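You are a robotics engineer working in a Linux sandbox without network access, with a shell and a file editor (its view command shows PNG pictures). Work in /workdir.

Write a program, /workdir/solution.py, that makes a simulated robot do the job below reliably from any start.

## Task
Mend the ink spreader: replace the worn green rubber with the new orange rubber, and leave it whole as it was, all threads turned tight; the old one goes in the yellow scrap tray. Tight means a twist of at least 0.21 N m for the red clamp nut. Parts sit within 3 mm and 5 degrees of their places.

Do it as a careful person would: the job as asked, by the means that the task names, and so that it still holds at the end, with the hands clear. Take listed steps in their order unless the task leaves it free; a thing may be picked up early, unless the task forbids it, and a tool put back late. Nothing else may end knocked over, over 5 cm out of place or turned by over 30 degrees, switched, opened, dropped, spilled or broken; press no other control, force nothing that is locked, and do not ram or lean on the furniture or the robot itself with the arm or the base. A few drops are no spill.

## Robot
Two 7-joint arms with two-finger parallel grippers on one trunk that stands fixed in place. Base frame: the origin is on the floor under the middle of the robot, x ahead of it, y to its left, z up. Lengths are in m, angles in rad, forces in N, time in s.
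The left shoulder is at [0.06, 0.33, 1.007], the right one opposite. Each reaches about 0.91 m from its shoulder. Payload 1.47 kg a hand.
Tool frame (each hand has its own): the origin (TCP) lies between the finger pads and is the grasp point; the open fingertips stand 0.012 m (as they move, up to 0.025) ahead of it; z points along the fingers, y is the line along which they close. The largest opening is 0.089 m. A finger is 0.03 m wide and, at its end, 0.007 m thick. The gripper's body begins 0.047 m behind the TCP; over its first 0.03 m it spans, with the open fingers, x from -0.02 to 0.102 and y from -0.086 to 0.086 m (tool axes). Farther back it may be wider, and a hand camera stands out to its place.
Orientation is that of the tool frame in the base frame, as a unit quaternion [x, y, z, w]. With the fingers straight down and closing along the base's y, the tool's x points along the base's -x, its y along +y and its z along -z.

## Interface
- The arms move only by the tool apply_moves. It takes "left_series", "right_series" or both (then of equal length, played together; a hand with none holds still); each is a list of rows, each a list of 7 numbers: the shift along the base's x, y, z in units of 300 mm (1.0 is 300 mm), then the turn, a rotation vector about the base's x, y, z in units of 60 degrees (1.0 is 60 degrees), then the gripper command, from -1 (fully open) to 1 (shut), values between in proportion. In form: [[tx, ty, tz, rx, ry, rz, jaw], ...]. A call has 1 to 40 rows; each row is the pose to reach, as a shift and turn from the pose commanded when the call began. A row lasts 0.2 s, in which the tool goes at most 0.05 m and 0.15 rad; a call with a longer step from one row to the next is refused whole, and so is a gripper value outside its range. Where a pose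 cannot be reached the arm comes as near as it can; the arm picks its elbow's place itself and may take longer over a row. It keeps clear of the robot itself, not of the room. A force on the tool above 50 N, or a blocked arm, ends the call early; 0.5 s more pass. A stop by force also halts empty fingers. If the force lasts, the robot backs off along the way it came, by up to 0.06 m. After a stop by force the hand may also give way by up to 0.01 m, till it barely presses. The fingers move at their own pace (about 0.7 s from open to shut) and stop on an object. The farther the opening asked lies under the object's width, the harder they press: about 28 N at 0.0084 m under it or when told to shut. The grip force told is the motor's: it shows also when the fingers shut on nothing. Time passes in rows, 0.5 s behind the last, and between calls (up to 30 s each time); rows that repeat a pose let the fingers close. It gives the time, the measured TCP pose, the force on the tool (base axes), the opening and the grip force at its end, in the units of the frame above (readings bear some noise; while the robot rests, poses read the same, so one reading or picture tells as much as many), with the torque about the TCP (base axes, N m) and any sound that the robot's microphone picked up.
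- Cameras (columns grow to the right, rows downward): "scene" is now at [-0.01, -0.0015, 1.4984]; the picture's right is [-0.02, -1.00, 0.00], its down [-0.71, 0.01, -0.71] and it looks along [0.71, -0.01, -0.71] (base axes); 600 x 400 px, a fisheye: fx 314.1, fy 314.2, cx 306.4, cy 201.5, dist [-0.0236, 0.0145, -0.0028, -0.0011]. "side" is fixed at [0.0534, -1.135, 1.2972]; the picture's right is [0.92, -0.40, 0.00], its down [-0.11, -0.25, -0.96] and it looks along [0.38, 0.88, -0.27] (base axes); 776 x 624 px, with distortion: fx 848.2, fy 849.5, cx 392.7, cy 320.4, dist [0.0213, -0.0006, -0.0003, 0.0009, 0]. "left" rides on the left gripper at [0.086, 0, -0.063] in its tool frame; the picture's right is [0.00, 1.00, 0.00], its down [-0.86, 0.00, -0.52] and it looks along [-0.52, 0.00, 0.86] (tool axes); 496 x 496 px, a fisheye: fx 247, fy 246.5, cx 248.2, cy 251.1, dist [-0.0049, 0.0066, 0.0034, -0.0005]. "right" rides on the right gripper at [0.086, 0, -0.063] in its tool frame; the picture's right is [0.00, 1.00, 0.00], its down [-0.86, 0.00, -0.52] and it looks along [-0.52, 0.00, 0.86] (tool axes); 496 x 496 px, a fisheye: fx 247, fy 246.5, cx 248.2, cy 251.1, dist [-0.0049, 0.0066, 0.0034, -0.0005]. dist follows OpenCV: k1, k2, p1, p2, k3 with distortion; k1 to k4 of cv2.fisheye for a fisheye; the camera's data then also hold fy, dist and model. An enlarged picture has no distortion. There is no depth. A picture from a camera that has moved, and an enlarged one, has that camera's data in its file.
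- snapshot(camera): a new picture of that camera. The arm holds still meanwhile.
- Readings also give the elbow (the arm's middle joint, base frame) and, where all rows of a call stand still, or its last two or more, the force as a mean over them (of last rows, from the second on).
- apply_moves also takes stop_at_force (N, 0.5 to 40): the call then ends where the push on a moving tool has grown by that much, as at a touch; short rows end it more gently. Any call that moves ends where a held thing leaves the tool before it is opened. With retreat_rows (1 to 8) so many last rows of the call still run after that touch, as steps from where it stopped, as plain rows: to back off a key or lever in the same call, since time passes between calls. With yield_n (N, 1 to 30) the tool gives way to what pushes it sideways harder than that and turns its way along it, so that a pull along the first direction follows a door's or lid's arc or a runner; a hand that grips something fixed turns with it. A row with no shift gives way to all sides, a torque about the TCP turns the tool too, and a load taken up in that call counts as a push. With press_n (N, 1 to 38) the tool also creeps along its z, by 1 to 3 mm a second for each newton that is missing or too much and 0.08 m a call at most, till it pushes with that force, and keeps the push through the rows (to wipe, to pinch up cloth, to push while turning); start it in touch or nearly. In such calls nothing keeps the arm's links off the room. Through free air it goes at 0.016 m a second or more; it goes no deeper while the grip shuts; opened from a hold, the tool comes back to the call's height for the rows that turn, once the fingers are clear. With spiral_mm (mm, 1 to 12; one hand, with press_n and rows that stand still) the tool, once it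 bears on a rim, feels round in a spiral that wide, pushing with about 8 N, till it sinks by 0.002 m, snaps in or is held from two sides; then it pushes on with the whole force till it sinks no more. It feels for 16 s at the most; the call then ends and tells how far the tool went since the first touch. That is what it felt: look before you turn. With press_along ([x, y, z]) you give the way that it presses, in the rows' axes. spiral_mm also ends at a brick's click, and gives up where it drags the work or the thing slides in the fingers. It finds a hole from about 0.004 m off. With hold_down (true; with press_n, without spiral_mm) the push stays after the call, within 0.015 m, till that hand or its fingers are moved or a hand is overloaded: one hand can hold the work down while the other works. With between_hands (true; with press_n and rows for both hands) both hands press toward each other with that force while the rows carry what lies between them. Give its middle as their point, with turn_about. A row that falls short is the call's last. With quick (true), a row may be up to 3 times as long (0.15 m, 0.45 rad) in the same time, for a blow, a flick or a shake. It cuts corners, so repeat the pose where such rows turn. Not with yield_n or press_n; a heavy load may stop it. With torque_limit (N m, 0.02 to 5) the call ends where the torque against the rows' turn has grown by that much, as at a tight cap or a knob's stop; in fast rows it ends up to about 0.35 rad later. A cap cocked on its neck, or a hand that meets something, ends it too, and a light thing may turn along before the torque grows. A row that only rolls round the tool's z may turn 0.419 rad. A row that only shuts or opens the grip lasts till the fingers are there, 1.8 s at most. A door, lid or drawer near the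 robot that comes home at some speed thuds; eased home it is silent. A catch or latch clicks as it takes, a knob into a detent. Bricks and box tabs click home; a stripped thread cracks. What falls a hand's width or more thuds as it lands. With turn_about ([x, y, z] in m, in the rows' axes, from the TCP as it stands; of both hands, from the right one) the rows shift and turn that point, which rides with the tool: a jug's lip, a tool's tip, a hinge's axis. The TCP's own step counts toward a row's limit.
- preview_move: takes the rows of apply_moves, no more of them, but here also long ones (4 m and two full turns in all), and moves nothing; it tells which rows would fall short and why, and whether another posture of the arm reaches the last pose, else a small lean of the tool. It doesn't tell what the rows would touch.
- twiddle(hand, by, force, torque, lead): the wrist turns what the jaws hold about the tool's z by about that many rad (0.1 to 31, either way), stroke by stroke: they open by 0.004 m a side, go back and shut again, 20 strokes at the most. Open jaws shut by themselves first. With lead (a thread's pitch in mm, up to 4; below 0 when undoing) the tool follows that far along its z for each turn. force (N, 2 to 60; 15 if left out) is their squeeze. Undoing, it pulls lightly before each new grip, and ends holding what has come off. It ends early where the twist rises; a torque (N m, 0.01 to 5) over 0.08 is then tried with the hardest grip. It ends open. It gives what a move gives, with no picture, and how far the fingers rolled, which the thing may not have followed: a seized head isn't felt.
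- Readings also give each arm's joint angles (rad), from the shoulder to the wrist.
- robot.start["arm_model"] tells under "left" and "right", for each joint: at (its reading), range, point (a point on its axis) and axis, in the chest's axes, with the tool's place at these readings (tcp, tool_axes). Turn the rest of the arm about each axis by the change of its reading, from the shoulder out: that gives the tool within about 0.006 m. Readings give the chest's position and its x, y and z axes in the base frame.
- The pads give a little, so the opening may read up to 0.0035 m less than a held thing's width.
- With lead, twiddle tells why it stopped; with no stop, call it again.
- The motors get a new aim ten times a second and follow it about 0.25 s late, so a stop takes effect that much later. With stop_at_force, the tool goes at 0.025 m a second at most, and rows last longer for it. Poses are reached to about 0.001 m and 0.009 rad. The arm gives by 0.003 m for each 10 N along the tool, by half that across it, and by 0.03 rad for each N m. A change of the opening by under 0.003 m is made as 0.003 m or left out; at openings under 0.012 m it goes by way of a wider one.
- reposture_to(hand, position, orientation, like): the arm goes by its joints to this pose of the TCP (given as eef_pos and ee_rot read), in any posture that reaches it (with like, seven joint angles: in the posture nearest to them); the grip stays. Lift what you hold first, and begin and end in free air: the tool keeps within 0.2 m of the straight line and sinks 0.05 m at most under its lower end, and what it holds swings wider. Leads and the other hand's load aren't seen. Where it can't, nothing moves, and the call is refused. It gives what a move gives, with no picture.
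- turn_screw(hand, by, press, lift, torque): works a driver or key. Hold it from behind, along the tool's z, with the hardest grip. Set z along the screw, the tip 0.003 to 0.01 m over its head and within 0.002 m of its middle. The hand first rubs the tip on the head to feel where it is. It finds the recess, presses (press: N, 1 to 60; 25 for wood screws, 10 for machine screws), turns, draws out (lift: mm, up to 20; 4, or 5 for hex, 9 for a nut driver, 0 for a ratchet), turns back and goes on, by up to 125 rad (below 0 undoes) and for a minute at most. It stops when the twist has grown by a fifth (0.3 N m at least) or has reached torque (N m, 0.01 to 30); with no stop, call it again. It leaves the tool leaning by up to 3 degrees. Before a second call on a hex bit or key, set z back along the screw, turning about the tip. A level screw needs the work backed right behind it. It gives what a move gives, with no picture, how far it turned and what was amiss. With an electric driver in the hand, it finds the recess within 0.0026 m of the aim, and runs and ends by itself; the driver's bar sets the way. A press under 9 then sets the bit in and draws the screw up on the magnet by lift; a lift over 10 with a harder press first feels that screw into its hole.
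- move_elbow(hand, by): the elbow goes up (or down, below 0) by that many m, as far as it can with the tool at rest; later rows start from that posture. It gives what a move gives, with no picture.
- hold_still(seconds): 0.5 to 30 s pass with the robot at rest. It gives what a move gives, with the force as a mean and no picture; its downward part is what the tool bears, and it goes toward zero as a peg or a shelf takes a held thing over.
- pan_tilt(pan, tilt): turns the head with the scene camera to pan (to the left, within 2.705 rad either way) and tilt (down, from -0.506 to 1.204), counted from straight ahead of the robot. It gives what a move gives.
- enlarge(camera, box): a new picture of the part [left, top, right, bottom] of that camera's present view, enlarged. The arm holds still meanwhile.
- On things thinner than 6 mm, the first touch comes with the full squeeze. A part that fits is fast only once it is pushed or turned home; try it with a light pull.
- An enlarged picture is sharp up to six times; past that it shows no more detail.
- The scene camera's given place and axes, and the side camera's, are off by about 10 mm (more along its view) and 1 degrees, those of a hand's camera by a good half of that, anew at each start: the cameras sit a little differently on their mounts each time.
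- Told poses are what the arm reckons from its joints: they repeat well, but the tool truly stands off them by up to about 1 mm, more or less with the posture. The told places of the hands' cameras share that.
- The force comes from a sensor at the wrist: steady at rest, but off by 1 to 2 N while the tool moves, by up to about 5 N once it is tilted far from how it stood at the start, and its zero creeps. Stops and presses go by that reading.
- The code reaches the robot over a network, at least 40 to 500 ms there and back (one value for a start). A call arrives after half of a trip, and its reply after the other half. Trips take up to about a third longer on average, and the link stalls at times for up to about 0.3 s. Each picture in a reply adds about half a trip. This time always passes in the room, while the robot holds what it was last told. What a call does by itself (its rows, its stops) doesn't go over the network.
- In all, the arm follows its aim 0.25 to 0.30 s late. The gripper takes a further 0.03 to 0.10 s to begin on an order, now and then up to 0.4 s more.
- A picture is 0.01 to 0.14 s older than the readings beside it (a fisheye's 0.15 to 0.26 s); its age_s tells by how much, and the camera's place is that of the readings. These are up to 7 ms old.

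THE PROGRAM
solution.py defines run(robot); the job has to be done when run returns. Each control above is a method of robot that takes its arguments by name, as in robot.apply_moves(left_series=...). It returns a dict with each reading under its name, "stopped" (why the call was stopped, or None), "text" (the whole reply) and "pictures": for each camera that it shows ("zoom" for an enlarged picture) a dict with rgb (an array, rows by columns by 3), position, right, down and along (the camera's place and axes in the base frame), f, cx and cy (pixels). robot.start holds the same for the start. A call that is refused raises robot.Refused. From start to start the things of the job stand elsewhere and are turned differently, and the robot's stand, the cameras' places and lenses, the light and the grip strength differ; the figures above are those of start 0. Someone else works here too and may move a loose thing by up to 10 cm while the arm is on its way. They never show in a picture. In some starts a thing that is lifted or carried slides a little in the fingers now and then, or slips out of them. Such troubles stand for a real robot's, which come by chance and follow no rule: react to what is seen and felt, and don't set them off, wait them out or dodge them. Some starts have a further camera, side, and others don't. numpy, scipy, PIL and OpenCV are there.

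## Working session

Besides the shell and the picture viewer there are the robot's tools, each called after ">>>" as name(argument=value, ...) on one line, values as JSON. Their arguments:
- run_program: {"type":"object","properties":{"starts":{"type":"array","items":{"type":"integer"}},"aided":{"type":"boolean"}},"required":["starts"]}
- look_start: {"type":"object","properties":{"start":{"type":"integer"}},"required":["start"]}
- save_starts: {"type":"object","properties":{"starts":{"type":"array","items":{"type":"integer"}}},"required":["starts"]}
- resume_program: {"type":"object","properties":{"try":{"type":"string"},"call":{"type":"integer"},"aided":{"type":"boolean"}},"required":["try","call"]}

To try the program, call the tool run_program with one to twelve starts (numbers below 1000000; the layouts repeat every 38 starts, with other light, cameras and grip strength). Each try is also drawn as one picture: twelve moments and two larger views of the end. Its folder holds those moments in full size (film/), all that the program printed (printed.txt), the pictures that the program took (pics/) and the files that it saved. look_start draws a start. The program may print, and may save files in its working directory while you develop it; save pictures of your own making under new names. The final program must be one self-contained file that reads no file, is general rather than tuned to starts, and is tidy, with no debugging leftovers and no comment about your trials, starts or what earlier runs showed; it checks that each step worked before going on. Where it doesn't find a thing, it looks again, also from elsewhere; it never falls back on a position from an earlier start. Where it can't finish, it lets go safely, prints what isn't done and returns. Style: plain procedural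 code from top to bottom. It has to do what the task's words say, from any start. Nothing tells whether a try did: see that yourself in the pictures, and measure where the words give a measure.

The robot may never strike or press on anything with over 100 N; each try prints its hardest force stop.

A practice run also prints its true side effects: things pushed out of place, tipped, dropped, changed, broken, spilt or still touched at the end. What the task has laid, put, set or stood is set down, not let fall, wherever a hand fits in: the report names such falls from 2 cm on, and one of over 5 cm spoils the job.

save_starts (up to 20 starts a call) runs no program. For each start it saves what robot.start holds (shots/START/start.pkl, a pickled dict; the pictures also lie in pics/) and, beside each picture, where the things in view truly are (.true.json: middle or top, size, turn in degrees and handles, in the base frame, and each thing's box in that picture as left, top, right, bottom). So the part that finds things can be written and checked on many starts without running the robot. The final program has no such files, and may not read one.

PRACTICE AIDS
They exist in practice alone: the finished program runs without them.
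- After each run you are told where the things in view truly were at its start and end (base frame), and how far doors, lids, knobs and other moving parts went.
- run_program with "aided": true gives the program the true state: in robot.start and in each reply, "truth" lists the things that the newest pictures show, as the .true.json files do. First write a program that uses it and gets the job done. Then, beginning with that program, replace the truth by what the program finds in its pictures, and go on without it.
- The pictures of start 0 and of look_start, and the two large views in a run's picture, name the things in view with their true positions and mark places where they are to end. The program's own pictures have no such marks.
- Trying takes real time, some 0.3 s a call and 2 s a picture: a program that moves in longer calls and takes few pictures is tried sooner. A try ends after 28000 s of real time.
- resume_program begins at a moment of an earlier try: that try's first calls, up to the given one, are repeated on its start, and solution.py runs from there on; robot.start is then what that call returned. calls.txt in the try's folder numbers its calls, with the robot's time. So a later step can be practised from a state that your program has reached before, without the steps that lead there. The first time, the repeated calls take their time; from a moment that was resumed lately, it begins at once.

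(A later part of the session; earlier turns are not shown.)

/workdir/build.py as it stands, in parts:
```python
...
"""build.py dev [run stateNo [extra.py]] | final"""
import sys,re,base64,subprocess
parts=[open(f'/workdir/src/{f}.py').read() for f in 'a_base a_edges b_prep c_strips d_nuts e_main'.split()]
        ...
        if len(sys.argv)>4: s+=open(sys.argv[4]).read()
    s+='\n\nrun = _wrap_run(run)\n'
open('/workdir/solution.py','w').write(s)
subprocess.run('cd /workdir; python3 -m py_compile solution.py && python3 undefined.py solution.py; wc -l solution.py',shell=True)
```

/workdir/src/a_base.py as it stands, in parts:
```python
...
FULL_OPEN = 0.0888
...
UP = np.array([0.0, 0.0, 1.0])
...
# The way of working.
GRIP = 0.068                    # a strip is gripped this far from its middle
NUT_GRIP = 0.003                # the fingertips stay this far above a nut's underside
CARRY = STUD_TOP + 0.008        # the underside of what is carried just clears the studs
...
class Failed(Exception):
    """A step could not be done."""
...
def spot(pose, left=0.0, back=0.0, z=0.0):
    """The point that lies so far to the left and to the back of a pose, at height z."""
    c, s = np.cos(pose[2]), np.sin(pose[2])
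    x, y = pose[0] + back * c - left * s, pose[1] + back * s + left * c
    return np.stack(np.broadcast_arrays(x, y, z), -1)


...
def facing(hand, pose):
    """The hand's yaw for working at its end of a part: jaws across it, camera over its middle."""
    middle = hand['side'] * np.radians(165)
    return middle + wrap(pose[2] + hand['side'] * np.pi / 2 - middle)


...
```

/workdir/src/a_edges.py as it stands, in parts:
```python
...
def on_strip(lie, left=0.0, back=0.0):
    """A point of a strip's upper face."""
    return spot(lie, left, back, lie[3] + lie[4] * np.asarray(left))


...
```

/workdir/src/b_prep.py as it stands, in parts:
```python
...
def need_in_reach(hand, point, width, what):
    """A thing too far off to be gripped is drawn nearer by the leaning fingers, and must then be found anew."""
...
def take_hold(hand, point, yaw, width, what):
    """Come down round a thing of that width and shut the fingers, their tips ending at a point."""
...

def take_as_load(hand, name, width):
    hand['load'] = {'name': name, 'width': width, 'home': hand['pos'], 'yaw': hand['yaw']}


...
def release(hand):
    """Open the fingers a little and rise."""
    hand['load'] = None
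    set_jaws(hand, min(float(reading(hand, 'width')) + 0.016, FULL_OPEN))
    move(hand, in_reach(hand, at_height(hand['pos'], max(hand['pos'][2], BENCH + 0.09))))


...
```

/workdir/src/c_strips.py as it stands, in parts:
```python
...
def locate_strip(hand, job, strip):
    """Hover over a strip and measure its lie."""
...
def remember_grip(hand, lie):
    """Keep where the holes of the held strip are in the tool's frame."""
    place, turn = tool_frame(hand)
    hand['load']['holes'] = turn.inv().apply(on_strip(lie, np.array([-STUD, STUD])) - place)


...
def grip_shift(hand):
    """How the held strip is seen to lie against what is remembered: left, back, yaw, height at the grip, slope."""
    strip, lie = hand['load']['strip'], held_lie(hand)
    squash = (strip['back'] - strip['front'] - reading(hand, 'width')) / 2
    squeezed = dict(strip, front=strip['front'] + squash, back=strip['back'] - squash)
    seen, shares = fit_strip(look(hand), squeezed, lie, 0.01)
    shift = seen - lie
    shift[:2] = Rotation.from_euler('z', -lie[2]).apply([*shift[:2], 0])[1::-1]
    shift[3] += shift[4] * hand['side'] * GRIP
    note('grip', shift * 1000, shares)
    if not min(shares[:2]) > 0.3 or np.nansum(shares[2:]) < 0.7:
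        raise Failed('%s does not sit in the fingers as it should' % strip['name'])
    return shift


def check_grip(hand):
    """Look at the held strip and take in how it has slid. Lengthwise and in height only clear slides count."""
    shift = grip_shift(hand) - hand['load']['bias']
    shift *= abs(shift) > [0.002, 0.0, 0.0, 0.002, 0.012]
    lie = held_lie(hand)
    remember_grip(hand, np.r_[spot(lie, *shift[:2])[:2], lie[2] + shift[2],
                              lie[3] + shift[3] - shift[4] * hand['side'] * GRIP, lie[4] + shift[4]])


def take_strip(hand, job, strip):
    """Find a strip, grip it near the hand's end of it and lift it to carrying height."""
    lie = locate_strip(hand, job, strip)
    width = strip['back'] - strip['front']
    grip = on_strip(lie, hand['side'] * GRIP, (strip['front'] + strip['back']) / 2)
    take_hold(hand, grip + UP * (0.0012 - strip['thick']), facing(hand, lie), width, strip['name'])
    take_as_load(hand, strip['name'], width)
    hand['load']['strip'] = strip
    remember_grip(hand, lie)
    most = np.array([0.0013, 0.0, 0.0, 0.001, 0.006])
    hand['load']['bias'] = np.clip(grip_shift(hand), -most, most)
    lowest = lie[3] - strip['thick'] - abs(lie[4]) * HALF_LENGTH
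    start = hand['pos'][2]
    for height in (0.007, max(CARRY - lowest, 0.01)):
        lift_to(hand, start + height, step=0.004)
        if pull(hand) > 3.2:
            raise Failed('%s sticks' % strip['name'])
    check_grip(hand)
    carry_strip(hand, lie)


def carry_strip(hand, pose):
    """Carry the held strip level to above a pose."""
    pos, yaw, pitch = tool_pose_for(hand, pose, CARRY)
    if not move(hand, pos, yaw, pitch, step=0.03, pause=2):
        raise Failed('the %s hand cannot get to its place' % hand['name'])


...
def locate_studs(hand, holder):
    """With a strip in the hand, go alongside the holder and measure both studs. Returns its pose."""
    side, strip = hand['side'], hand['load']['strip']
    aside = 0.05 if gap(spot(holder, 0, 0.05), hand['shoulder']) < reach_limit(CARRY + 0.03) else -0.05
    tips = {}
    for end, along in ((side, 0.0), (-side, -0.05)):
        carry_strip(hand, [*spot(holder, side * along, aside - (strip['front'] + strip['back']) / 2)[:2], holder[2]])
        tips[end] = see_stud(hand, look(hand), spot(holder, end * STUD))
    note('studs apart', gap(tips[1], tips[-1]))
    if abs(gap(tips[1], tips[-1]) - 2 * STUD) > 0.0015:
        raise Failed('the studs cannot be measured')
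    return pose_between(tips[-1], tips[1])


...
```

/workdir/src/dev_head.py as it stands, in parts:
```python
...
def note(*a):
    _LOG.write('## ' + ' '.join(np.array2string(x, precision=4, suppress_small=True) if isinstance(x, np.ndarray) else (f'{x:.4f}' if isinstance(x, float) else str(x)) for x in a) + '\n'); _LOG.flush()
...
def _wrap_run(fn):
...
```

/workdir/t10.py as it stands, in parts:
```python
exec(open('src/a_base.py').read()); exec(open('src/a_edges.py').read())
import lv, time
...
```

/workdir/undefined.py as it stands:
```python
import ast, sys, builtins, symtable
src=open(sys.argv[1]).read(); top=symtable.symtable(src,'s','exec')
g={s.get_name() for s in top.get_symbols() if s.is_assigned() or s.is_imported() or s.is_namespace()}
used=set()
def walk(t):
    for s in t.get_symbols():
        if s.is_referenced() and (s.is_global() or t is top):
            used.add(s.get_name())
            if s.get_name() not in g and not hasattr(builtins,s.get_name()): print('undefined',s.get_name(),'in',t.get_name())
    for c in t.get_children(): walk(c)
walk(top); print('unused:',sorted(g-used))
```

View /workdir/runs/024_start785/film.png

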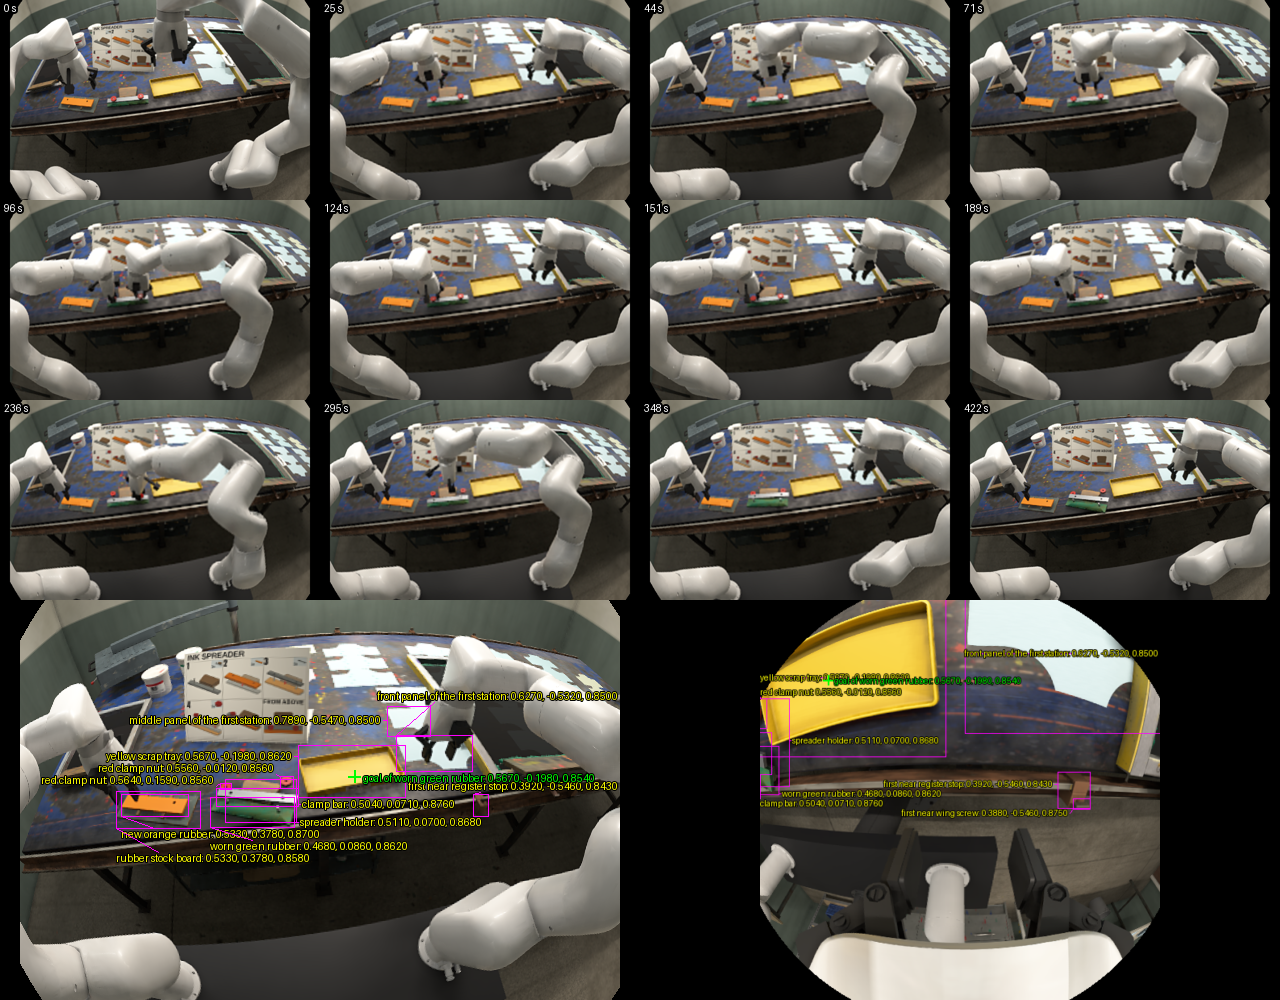

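```bash
cd /workdir && grep -h 'PRINT Trouble' runs/0{19,20,22,24}_*/log.txt | sort | uniq -c | sort -rn; grep -l 'slipped' runs/*/log.txt; grep -B3 'PRINT Trouble.*slipped' runs/0{19,20,22,24}_*/log.txt | cut -c1-230; for i in 1 2 3 4 5; do echo "--- x$i"; cat src/x$i.py; done
```

```text
      7 ## PRINT Trouble: something is in the way of the fingers at the clamp bar.
      5 ## PRINT Trouble: the left nut cannot be gripped.
      5 ## PRINT Trouble: the clamp bar slipped from the fingers.
      3 ## PRINT Trouble: the right hand cannot get to its place.
      2 ## PRINT Trouble: the clamp bar was not gripped.
      1 ## PRINT Trouble: the right nut does not go over its stud.
      1 ## PRINT Trouble: the left nut does not go over its stud.
      1 ## PRINT Trouble: the clamp bar does not sit in the fingers as it should.
      1 ## PRINT Trouble: the clamp bar does not lie in its place.
      1 ## PRINT Trouble: a stud is not to be seen.
runs/014_start38/log.txt
runs/022_start769/log.txt
runs/024_start785/log.txt
runs/024_start796/log.txt
runs/022_start769/log.txt-179 apply take_strip<take_bar_off r t=298.3 p=[0.602, -0.0981, 0.9009] yaw=-79.6 pit=-0.2 F=[-0.2, 0.1, -0.8] T=[-0.09, -0.08, 0.01] w=0.0259 g=27.9 q=[0.4, 0.5, -0.0, 1.6, 0.0, 1.1, -1.4]
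runs/022_start769/log.txt-180 hold_ rest<pull<take_strip r t=299.4 p=[0.6019, -0.0981, 0.9] yaw=-79.6 pit=-0.2 F=[-0.4, 0.4, -1.1] T=[-0.14, -0.09, 0.0] w=0.0259 g=28.1 q=[0.4, 0.5, -0.0, 1.6, 0.0, 1.1, -1.4]
runs/022_start769/log.txt-181 apply take_strip<take_bar_off r t=300.7 p=[0.6017, -0.0982, 0.9158] yaw=-79.6 pit=0.0 F=[-0.3, 0.2, 0.2] T=[-0.03, -0.07, 0.0] w=0.0 g=22.4 q=[0.4, 0.4, -0.0, 1.6, 0.0, 1.1, -1.4] !! stopped in row 5 
runs/022_start769/log.txt:## PRINT Trouble: the clamp bar slipped from the fingers.
--
runs/022_start769/log.txt-## grip [ 0.4111 -0.1277  3.5189  0.9998  3.9213] [0.7778 0.75      nan 1.        nan 0.8333]
runs/022_start769/log.txt-198 apply carry_strip<take_strip<take_bar_off r t=321.1 p=[0.6017, -0.0988, 0.9214] yaw=-79.1 pit=0.0 F=[-0.2, 0.4, -1.1] T=[-0.14, -0.07, -0.01] w=0.0259 g=28.1 q=[0.4, 0.4, -0.0, 1.6, 0.0, 1.1, -1.4]
runs/022_start769/log.txt-199 apply carry_strip<set_strip_down<take_bar_off r t=322.7 p=[0.6602, -0.0878, 0.9209] yaw=-79.7 pit=0.1 F=[-0.2, 0.4, -0.1] T=[-0.06, -0.06, 0.01] w=0.0 g=22.7 q=[0.4, 0.7, -0.0, 1.2, 0.0, 1.2, -1.4] !!
runs/022_start769/log.txt:## PRINT Trouble: the clamp bar slipped from the fingers.
--
runs/022_start769/log.txt-212 snaps look<look<grip_shift pic35
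runs/022_start769/log.txt-## grip [-0.2684 -0.2554 -0.6383  0.5523 -1.8634] [0.8194 0.8194    nan 1.        nan 0.9583]
runs/022_start769/log.txt-213 apply take_strip<take_bar_off r t=339.4 p=[0.6457, -0.0908, 0.9057] yaw=-73.1 pit=0.0 F=[-0.2, 0.1, -0.1] T=[-0.01, -0.05, 0.01] w=0.0211 g=2.7 q=[0.4, 0.6, -0.0, 1.4, 0.0, 1.2, -1.5]
runs/022_start769/log.txt:## PRINT Trouble: the clamp bar slipped from the fingers.
--
runs/024_start785/log.txt-## grip [ 1.4144 -0.3759 -6.3944  0.9271  0.2211] [0.7639 0.7639    nan 1.        nan 0.875 ]
runs/024_start785/log.txt-183 apply carry_strip<take_strip<take_bar_off r t=308.0 p=[0.4956, 0.0078, 0.9224] yaw=-91.9 pit=0.2 F=[-0.4, 0.1, -1.5] T=[-0.08, -0.05, 0.01] w=0.0259 g=27.8 q=[0.7, 0.3, -0.1, 1.8, 0.0, 1.1, -0.9]
runs/024_start785/log.txt-184 apply carry_strip<set_strip_down<take_bar_off r t=309.2 p=[0.5556, 0.0052, 0.9222] yaw=-91.9 pit=-0.1 F=[-0.4, 0.3, 0.3] T=[-0.01, -0.05, 0.02] w=0.0 g=22.6 q=[0.7, 0.5, -0.1, 1.5, 0.1, 1.1, -1.0] !! 
runs/024_start785/log.txt:## PRINT Trouble: the clamp bar slipped from the fingers.
--
runs/024_start796/log.txt-267 apply take_strip<put_strip_on l t=414.1 p=[0.5764, 0.0559, 0.9042] yaw=113.7 pit=-0.1 F=[-0.1, 0.0, -0.7] T=[0.06, 0.02, -0.01] w=0.026 g=28.0 q=[0.4, 0.4, 0.1, 1.6, -0.1, 1.1, -0.6]
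runs/024_start796/log.txt-268 hold_ rest<pull<take_strip l t=415.2 p=[0.5764, 0.0559, 0.9041] yaw=113.7 pit=-0.1 F=[0.0, 0.0, -1.0] T=[0.07, 0.03, -0.01] w=0.026 g=27.9 q=[0.4, 0.4, 0.1, 1.6, -0.1, 1.1, -0.6]
runs/024_start796/log.txt-269 apply take_strip<put_strip_on l t=416.8 p=[0.5767, 0.0557, 0.9207] yaw=113.7 pit=0.1 F=[0.2, 0.1, 0.0] T=[-0.02, 0.03, -0.01] w=0.0 g=22.5 q=[0.4, 0.4, 0.1, 1.6, -0.1, 1.1, -0.6] !! stopped in row 5 (
runs/024_start796/log.txt:## PRINT Trouble: the clamp bar slipped from the fingers.
--- x1
def wrist_middle(hand):
    return hand['yaw'] - hand['side'] * reading(hand, 'joint angles')[6]

def roll_rows(start, end, rise0, rise1, width, pace=0.41):
    count = int(np.ceil(abs(end - start) / pace))
    return [row(UP * (rise0 + (rise1 - rise0) * k / count), UP * (start + (end - start) * k / count), width) for k in range(1, count + 1)]

def undo(hand, nut):
    STROKE = 5.6
    first = wrist_middle(hand) - STROKE / 2
    travel(hand, at_height(nut, NUT_TOP + 0.04), first, 0.046)
    nut = min(find_nuts(look(hand), NUT_TOP, nut, 0.03), key=lambda n: gap(n, nut))
    move(hand, at_height(nut, tool_height(hand, BAR_TOP + 0.002, NUT_WIDTH)), step=0.006, guard=5)
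    set_jaws(hand, 0); look(hand)
    play(hand, roll_rows(0, STROKE, 0, LEAD * STROKE, 0))
    hand['pos'] = hand['pos'] + UP * LEAD * STROKE; hand['yaw'] += STROKE; hand['rot'] = orientation(hand['yaw'])
    for k in range(6):
        rows = [row([0,0,0],[0,0,0],0.042)] + roll_rows(0, -STROKE, 0, 0, 0.042) + [row([0,0,0], -UP*STROKE, 0)] + roll_rows(-STROKE, 0, 0, LEAD * STROKE, 0)
        play(hand, rows); hand['pos'] = hand['pos'] + UP * LEAD * STROKE
        if k == 3:
            note('pull on thread', rest_force(hand)); z = hand['pos'][2]
            lift_to(hand, z + 0.004, step=0.002); note('pulled', rest_force(hand)); look(hand); lift_to(hand, z, step=0.002)
    note('before', rest_force(hand))
    lift_to(hand, hand['pos'][2] + 0.004, step=0.002); note('after', rest_force(hand))
    lift_to(hand, hand['pos'][2] + 0.012, rest=2); look(hand)

def tpose(robot, name, off=0.0):
    t = [t for t in robot.truth if t['name'] == name][0]
    p = np.array([t['centre'][0], t['centre'][1], np.radians(t['yaw'] + 90)])
    return np.array([*spot(p, 0, off)[:2], p[2]])

def put(hand, p, yaw, zc):
    travel(hand, at_height(p, hand['pos'][2]), yaw)
    lift_to(hand, zc + 0.008)
    lift_to(hand, zc - 0.004, step=0.003, guard=3); note('put at', reading(hand, 'eef_pos')[2] - zc)

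def run(robot):
    L, R = new_hand(robot, 'left'), new_hand(robot, 'right')
    stock = survey(L, see_stock, 'stock'); stand_by(L)
    tray = survey(R, see_tray, 'tray')
    sp = survey(R, see_spreader, 'spreader'); note(stock, tray, sp)
    sp = calibrate(R, sp); feel_height(R, sp); stand_by(R)
    sp = calibrate(L, sp); feel_height(L, sp); stand_by(L)
    for hand in (R, L):
        s = hand['side']
        if s < 0: sp = locate_whole(hand, sp)
        else: travel(hand, spot(sp, s * 0.068, 0, BENCH + 0.115), sp[2] + s * np.pi / 2)
        undo(hand, spot(sp, s * STUD))
        put(hand, spot(sp, s * 0.095, 0.064), sp[2] + s * np.pi / 2, tool_height(hand, BENCH + 0.002, NUT_WIDTH))
        set_jaws(hand, 0.045)
        travel(hand, spot(sp, s * 0.068, 0, BENCH + 0.115), sp[2] + s * np.pi / 2); look(hand)
        if s < 0: stand_by(hand)
    for hand, name, off, back, width, bottom in ((L, 'clamp bar', 0, 0, 0.026, RUBBER_TOP), (R, 'worn green rubber', 0.009, -0.009, 0.048, PLATE_TOP)):
        s = hand['side']
        travel(hand, spot(sp, s * 0.068, back, BENCH + 0.115), sp[2] + s * np.pi / 2, width + 0.014); look(hand)
        sp = tpose(robot, name, off); yaw = sp[2] + s * np.pi / 2
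        z = tool_height(hand, bottom + 0.0012, width)
        travel(hand, spot(sp, s * 0.068, back, z + 0.03), yaw); look(hand)
        lift_to(hand, z, step=0.005, guard=5); set_jaws(hand, 0); note('weight0', rest_force(hand)); look(hand)
        for dz in (0.005, 0.015, 0.04):
            lift_to(hand, z + dz, step=0.004); note('weight', rest_force(hand)); look(hand)
        robot.snapshot(camera='side')
        if s > 0:
            put(hand, spot(sp, s * 0.068, 0.06), yaw, z + HANDLE_TOP - bottom)
        else:
            lift_to(hand, z + 0.05)
            put(hand, spot(tray, s * 0.068, 0), tray[2] + s * np.pi / 2, z + TRAY_FLOOR - bottom)
        set_jaws(hand, width + 0.014); lift_to(hand, BENCH + 0.115, rest=2); look(hand); stand_by(hand)
    hand = L; s = 1
    travel(hand, spot(sp, s * 0.04, 0, BENCH + 0.125), sp[2] + s * np.pi / 2, 0.062); look(hand)
    travel(hand, spot(sp, s * 0.068, 0, BENCH + 0.085), sp[2] + s * np.pi / 2, 0.062); look(hand)
    look(hand, [190, 240, 310, 360])
    travel(hand, spot(stock, s * 0.04, 0, BENCH + 0.125), stock[2] + s * np.pi / 2, 0.062); look(hand)
    st = tpose(robot, 'new orange rubber'); yaw = st[2] + s * np.pi / 2
    z = tool_height(hand, STOCK_TOP - RUBBER_THICK + 0.0012, 0.048)
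    travel(hand, spot(st, s * 0.068, 0, z + 0.03), yaw); look(hand)
    lift_to(hand, z, step=0.005, guard=5); set_jaws(hand, 0); note('weight0', rest_force(hand)); look(hand)
    lift_to(hand, z + 0.04, step=0.01); note('weight', rest_force(hand)); look(hand)
    travel(hand, spot(sp, s * 0.068, -0.05, z + 0.04), sp[2] + s * np.pi / 2); look(hand)
    travel(hand, spot(sp, s * 0.068, -0.009, z + 0.03), sp[2] + s * np.pi / 2); look(hand)
    robot.snapshot(camera='side')
    _pickle.dump([{k: v for k, v in h.items() if k != 'robot'} for h in (L, R)] + [sp], open('state.pkl', 'wb'))
--- x2

GRIP, CARRY, STROKE, NUT_GRIP, NUT_PARK = 0.068, STUD_TOP + 0.008, 5.6, 0.003, (0.085, 0.06)
def save(name, *things):
    _pickle.dump([{k: v for k, v in h.items() if k != 'robot'} if isinstance(h, dict) else h for h in things], open(name + '.pkl', 'wb')); note('SAVED', name, _N[0])
def run(robot):
    L, R = new_hand(robot, 'left'), new_hand(robot, 'right')
    stock = survey(L, see_stock, 'stock'); stand_by(L)
    tray = survey(R, see_tray, 'tray')
    sp = survey(R, see_spreader, 'spreader')
    sp = calibrate(R, sp); feel_height(R, sp); stand_by(R)
    sp = calibrate(L, sp); feel_height(L, sp)
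    parks = {}
    for hand in (L, R):
        s = hand['side']
        nut = locate_nut(hand, spot(sp, s * STUD, 0, NUT_TOP), spot(sp, -s * STUD), facing(hand, sp)); note('nut', nut - spot(sp, s * STUD, 0, NUT_TOP))
        grip_nut(hand, at_height(nut, NUT_TOP)); undo_nut(hand); parks[s] = park_nut(hand, sp)
        if s > 0: stand_by(hand)
    take_strip(R, BAR, locate_strip(R, BAR, np.r_[sp, BAR_TOP, 0]))
    bar = set_strip_down(R, [*spot(sp, 0, 0.06)[:2], sp[2]], HANDLE_TOP)
    travel(R, spot(tray, -0.04, 0, BENCH + 0.19), facing(R, tray)); tray = see_tray(look(R)); note('tray', tray)
    take_strip(R, OLD, locate_strip(R, OLD, np.r_[sp, RUBBER_TOP, 0]))
    set_strip_down(R, [*spot(tray, 0, 0.009)[:2], tray[2]], TRAY_FLOOR); stand_by(R)
    take_strip(L, NEW, locate_strip(L, NEW, np.r_[spot(stock, 0, 0.009)[:2], stock[2], STOCK_TOP, 0]))
    save('s1', L, R, sp, bar, parks[1], parks[-1])
    sp = lay_on_studs(L, sp, (PLATE, PLATE_TOP))
    take_strip(L, BAR, locate_strip(L, BAR, bar))
    save('s2', L, R, sp, bar, parks[1], parks[-1])
    sp = lay_on_studs(L, sp, (NEW, RUBBER_TOP))
    nut = locate_nut(L, parks[1], parks[-1], facing(L, sp)); note('nut', nut - parks[1])
    grip_nut(L, at_height(nut, BENCH + NUT_THICK)); L['load'] = {'name': 'a nut', 'width': NUT_WIDTH}
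    lift_to(L, nut_height(L, CARRY), step=0.01)
    save('s3', L, R, sp, bar, parks[1], parks[-1])
    set_nut_on(L, sp); look(L)
    for k in range(5):
        wind_up(L, -1); roll(L, -STROKE, LEAD); note('F', rest_force(L))
    look(L)
    save('s4', L, R, sp, bar, parks[1], parks[-1])
--- x3

GRIP, CARRY, STROKE, NUT_GRIP, NUT_PARK = 0.068, STUD_TOP + 0.008, 5.6, 0.003, (0.085, 0.06)
def twist(hand):
    hand['reply'] = hand['robot'].hold_still(seconds=1.0)
    return reading(hand, 'torque')[2]
def run(robot):
    L, R, sp, bar, p1, p2 = restore(robot)
    wind_up(L, -1); roll(L, -STROKE, LEAD); note('T', twist(L))
    wind_up(L, -1); t0 = twist(L); look(L); n = 0
    for k in range(27):
        roll(L, -0.2, LEAD); t = twist(L) - t0; note('T', k, t, reading(L, 'wrist_force'), reading(L, 'width'))
        if t > 0.08:
            look(L); n += 1
        if t > 0.33 or n > 8: break
    look(L)
    set_jaws(L, 0.042); note('T open', twist(L) - t0); look(L)
--- x4

GRIP, CARRY, STROKE, NUT_GRIP, NUT_PARK = 0.068, STUD_TOP + 0.008, 5.6, 0.003, (0.085, 0.06)
def twist(hand):
    hand['reply'] = hand['robot'].hold_still(seconds=1.0)
    return reading(hand, 'torque')[2]
def run(robot):
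    L, R, sp, bar, p1, p2 = restore(robot)
    r = robot.hold_still(seconds=0.5)
    for h in (L, R):
        h['reply'] = r; h['load'] = None; h['yaw'] = h['side'] * np.pi / 2; take_present_pose(h); h['pitch'] = 0.0
    nut = locate_nut(L, spot(sp, STUD, 0, NUT_TOP), spot(sp, -STUD), sp[2] + np.radians(195))
    roll(L, np.radians(75)); grip_nut(L, at_height(nut, NUT_TOP))
    move(R, yaw=sp[2] - np.radians(195), width=0.046)
    nut = locate_nut(R, spot(sp, -STUD, 0, NUT_TOP), spot(sp, STUD), sp[2] - np.radians(195))
    roll(R, -np.radians(75)); grip_nut(R, at_height(nut, NUT_TOP)); look(R)
    robot.snapshot(camera='side'); robot.snapshot(camera='scene')
    set_jaws(R, 0.042)
    for a in (60, 90, 110, 130, 150):
        p = robot.preview_move(right_series=[row([0,0,0], UP * np.radians(a) * k / 8, 0.042) for k in range(1, 9)])
        note(a, p['text'][:300])
    roll(R, np.radians(90)); robot.snapshot(camera='side'); robot.snapshot(camera='scene')
    roll(R, -np.radians(90)); set_jaws(R, 0); t0 = twist(R)
    for k in range(8):
        roll(R, 0.05, LEAD); note('T undo', k, twist(R) - t0)
    roll(R, 1.0, LEAD); set_jaws(R, .042); set_jaws(R, 0); t0 = twist(R)
    roll(R, -1.9, LEAD, pace=0.2, torque_limit=0.1); note('T', twist(R) - t0); look(R)
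    for n in range(3):
        set_jaws(R, .042); roll(R, sp[2] - np.radians(190) - R['yaw']); set_jaws(R, 0); t0 = twist(R)
        for k in range(12):
            roll(R, -0.15, LEAD); t = twist(R) - t0; note('T', k, t, reading(R, 'wrist_force'), reading(R, 'width'))
            if k % 3 == 2: look(R)
        if t > 1.0: break
    set_jaws(R, .042); set_jaws(L, .042); look(R)
--- x5

GRIP, CARRY, STROKE, NUT_GRIP, NUT_PARK = 0.068, STUD_TOP + 0.008, 5.6, 0.003, (0.085, 0.06)
def zoom(hand, view, p, half=45):
    corner = np.clip(np.round(project(view, p)) - half, 0, np.array(view['rgb'].shape[1::-1]) - 2 * half)
    return look(hand, [int(v) for v in (*corner, *(corner + 2 * half))])
def run(robot):
    L, R, sp, bar, p1, p2 = restore(robot); hand = L; strip = NEW
    for dl, db, far in ((1.5,0,0),(-1.5,0,0),(2.2,0,0),(-2.2,0,0),(3,0,0),(0,1.5,1.5),(0,-1.5,-1.5),(0,2.2,2.2),(0,-2.2,-2.2),(0,0,2.2),(0,0,-2.2),(0,0,3.2),(0,0,-4.5),(0,3.2,0)):
        sp = locate_studs(hand, sp, (PLATE, PLATE_TOP))
        carry_strip(hand, sp)
        shift = grip_shift(hand); lie = held_lie(hand)
        note_grip(hand, np.r_[spot(lie, 0, shift[1])[:2], lie[2] + shift[2], lie[3:]])
        aim = pose_between(spot(sp, -STUD + dl / 1000, far / 1000), spot(sp, STUD + dl / 1000, db / 1000))
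        pos, yaw, pitch = tool_pose_for(hand, aim, STUD_TOP + 0.002 + strip['thick'])
        settle(hand, pos, yaw, pitch)
        free = rest_force(hand); t0 = reading(hand, 'torque'); out = []
        for d in (0.004, 0.002, 0.002):
            lift_to(hand, hand['pos'][2] - d, step=0.002)
            f = rest_force(hand) - free; out += [f, (reading(hand, 'torque') - t0)[0]]
            if f > 4: break
        note('TRIAL', dl, db, far, np.array(out), sp)
        lift_to(hand, pos[2] + 0.006, step=0.004)
    sp = lay_on_studs(L, sp, (PLATE, PLATE_TOP))
```

```bash
cd /workdir && cp -r src src_old2 && python3 - <<'EOF'
import re
p='src/a_base.py'; s=open(p).read()
s=s.replace("""GRIP = 0.068                    # a strip is gripped this far from its middle
""","""GRIP = 0.068                    # a strip is gripped this far from its middle,
SPARE_GRIPS = (0.035, 0.096, 0.0)       # or this far, where something is in the fingers' way
""")
open(p,'w').write(s)
p='src/c_strips.py'; s=open(p).read()
s=s.replace("""    shift[3] += shift[4] * hand['side'] * GRIP
""","""    shift[3] += shift[4] * hand['load']['left']
""")
s=s.replace("""lie[3] + shift[3] - shift[4] * hand['side'] * GRIP, lie[4]""","""lie[3] + shift[3] - shift[4] * hand['load']['left'], lie[4]""")
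old=s[s.index("def take_strip("):s.index("    most = np.array([0.0013")]
new='''def grip_strip(hand, job, strip):
    """Find a strip and grip it at the first place where the fingers get round it. Returns its lie."""
    name, width = strip['name'], strip['back'] - strip['front']
    for left in hand['side'] * np.array([GRIP, *SPARE_GRIPS]):
        lie = locate_strip(hand, job, strip)
        tips = on_strip(lie, left, strip['front'] + width / 2) + UP * (0.0012 - strip['thick'])
        need_in_reach(hand, tips, width, name)
        try:
            take_hold(hand, tips, facing(hand, lie), width, name)
        except Failed:
            note('blocked', name, left)
            release(hand)
            continue
        take_as_load(hand, name, width, strip=strip, left=left)
        remember_grip(hand, lie)
        return lie
    raise Failed('%s cannot be gripped' % name)


def take_strip(hand, job, strip):
    """Grip a strip and lift it to carrying height."""
    lie = grip_strip(hand, job, strip)
'''
s=s.replace(old,new)
old=s[s.index("    tips = {}\n"):s.index("        tips[end] = see_stud")]
new='''    tips = {}
    for end, along in ((side, GRIP), (-side, GRIP - 0.05)):
        beside = spot(holder, side * along - hand['load']['left'], aside - (strip['front'] + strip['back']) / 2)
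        carry_strip(hand, [*beside[:2], holder[2]])
'''
s=s.replace(old,new)
open(p,'w').write(s)
p='src/b_prep.py'; s=open(p).read()
s=s.replace("""def take_as_load(hand, name, width):
    hand['load'] = {'name': name, 'width': width, 'home': hand['pos'], 'yaw': hand['yaw']}
""","""def take_as_load(hand, name, width, **more):
    hand['load'] = dict(more, name=name, width=width, home=hand['pos'], yaw=hand['yaw'])
""")
open(p,'w').write(s)
EOF
cat > src/fuzz.py <<'EOF'

# ---- practice only: let things fall at random, and try the spare grips
_play = play
_F = {}
def play(hand, rows, **options):
    if 'rng' not in _F:
        _F['rng'] = np.random.default_rng(int(abs(sum(hand['robot'].start['left_eef_pos'])) * 1e4) + FUZZ_SEED); _F['n'] = 0
    rng = _F['rng']; way = np.linalg.norm(rows[-1][:3]) * 0.3
    if hand['load'] and hand['width'] == 0 and way > 0.01 and not options.get('stop_at_force') and _F['n'] < FUZZ_MAX:
        level = np.linalg.norm(rows[-1][:2]) * 0.3 > 0.01
        if rng.random() < (FUZZ_P if level else FUZZ_P / 3) * FUZZ_W.get(hand['load']['name'], 1):
            _F['n'] += 1; share = rng.uniform(0.1, 1.0)
            end = np.array(rows[-1][:6]) * share; n = max(2, len(rows))
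            first = [[*map(float, end * k / n), 1.0] for k in range(1, n + 1)]
            opened = [*map(float, end), 1 - 2 * (hand['load']['width'] + 0.008) / FULL_OPEN]
            note('FUZZ drop', hand['load']['name'], share)
            return _play(hand, first + [opened] * 3 + [[*map(float, end), 1.0]])
    return _play(hand, rows, **options)
EOF
python3 - <<'EOF'
p='/workdir/build.py'; s=open(p).read()
s=s.replace("    s+='\\n\\nrun = _wrap_run(run)\\n'","    if os.environ.get('FUZZ'): s+='\\n'+os.environ['FUZZ']+'\\n'+open('/workdir/src/fuzz.py').read()\n    s+='\\n\\nrun = _wrap_run(run)\\n'")
s=s.replace("import sys,re,","import os,sys,re,")
open(p,'w').write(s)
EOF
grep STEP runs/024_start785/log.txt; ./build.py dev 024_start785 8
```

```text
## STEP calibrate the first camera 4 6.1000
## STEP bring the spreader within reach 17 22.8000
## STEP feel its height with the first hand 20 27.3000
## STEP calibrate the second camera 25 37.4000
## STEP feel its height with the second hand 38 54.8000
## STEP loosen the nuts 44 65.8000
## STEP take the left nut off 71 105.2000
## STEP take the right nut off 119 196.9000
## STEP take the clamp bar off 167 289.7000
undefined extra in run
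unused: []
1448 solution.py
```

>>> resume_program(try="024_start785", call=167, aided=true)

```text
start 785: the program ran to its end; ended at 859 s after 409 calls; force stops 0; side effects: none; picture: runs/025_start785/film.png
truly, at the start (base frame, m): spreader holder middle [0.537, 0.073, 0.868], turned -93.0 degrees; new orange rubber middle [0.533, 0.378, 0.87], turned -105.0 degrees; clamp bar middle [0.501, 0.075, 0.871], turned -93.0 degrees; red clamp nut middle [0.505, 0.147, 0.881], turned -93.0 degrees; red clamp nut middle [0.497, 0.003, 0.881], turned -93.0 degrees; worn green rubber middle [0.492, 0.076, 0.862], turned -93.0 degrees; scrap top [0.567, -0.198, 0.854], turned -86.0 degrees; rubber stock board middle [0.533, 0.378, 0.858], turned -105.0 degrees; yellow scrap tray middle [0.567, -0.198, 0.862], turned -86.0 degrees
truly, at the end (base frame, m): spreader holder middle [0.529, 0.066, 0.868], turned -99.0 degrees; new orange rubber middle [0.485, 0.074, 0.862], turned -99.0 degrees; clamp bar middle [0.492, 0.073, 0.871], turned -99.0 degrees; red clamp nut middle [0.504, 0.143, 0.881], turned 118.0 degrees; red clamp nut middle [0.482, 0.001, 0.881], turned -116.0 degrees; worn green rubber middle [0.567, -0.203, 0.858], turned -87.0 degrees; scrap top [0.568, -0.199, 0.854], turned -86.0 degrees; rubber stock board middle [0.533, 0.378, 0.858], turned -105.0 degrees; first near wing screw middle [0.388, -0.546, 0.875], turned to 0.0 degrees (shut 0.0, open 180.0); first near register stop middle [0.392, -0.546, 0.843], slid to 0.0 (shut -0.04, open 0.04); yellow scrap tray middle [0.568, -0.199, 0.862], turned -86.0 degrees; front panel of the first station middle [0.627, -0.532, 0.85], its own corners [[0.588, -0.375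, 0.85], [0.584, -0.675, 0.85], [0.69, -0.699, 0.85], [0.702, -0.381, 0.85]], 100% lying open; middle panel of the first station middle [0.789, -0.547, 0.85], its own corners [[0.75, -0.392, 0.85], [0.747, -0.69, 0.85], [0.851, -0.71, 0.85], [0.864, -0.4, 0.85]], 100% lying open
truly, parts that move: first near wing screw turns from 0 (shut) to 180 (open) degrees: 0 at the start, 0 to 0 on the way, 0 at the end; first near register stop slides from -40 (shut) to 40 (open) mm: 0 at the start, 0 to 0 on the way, 0 at the end
Trouble: the clamp bar slipped from the fingers.
Trouble: the worn rubber slipped from the fingers.
The left nut resists with 0.38 N m.
The right nut resists with 0.35 N m.
The left nut resists with 0.43 N m.
The spreader is mended.
```

```bash
cd /workdir && grep '## blocked\|## FUZZ\|PRINT' runs/025_start785/log.txt; FUZZ="FUZZ_SEED, FUZZ_MAX, FUZZ_P, FUZZ_W = 1, 4, 0.2, {'the worn rubber': 2, 'the left nut': 0.6, 'the right nut': 0.6}" ./build.py dev
```

```text
## PRINT Trouble: the clamp bar slipped from the fingers.
## blocked the clamp bar -0.0680
## PRINT Trouble: the worn rubber slipped from the fingers.
## PRINT The left nut resists with 0.38 N m.
## PRINT The right nut resists with 0.35 N m.
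## PRINT The left nut resists with 0.43 N m.
## PRINT The spreader is mended.
unused: []
1458 solution.py
```

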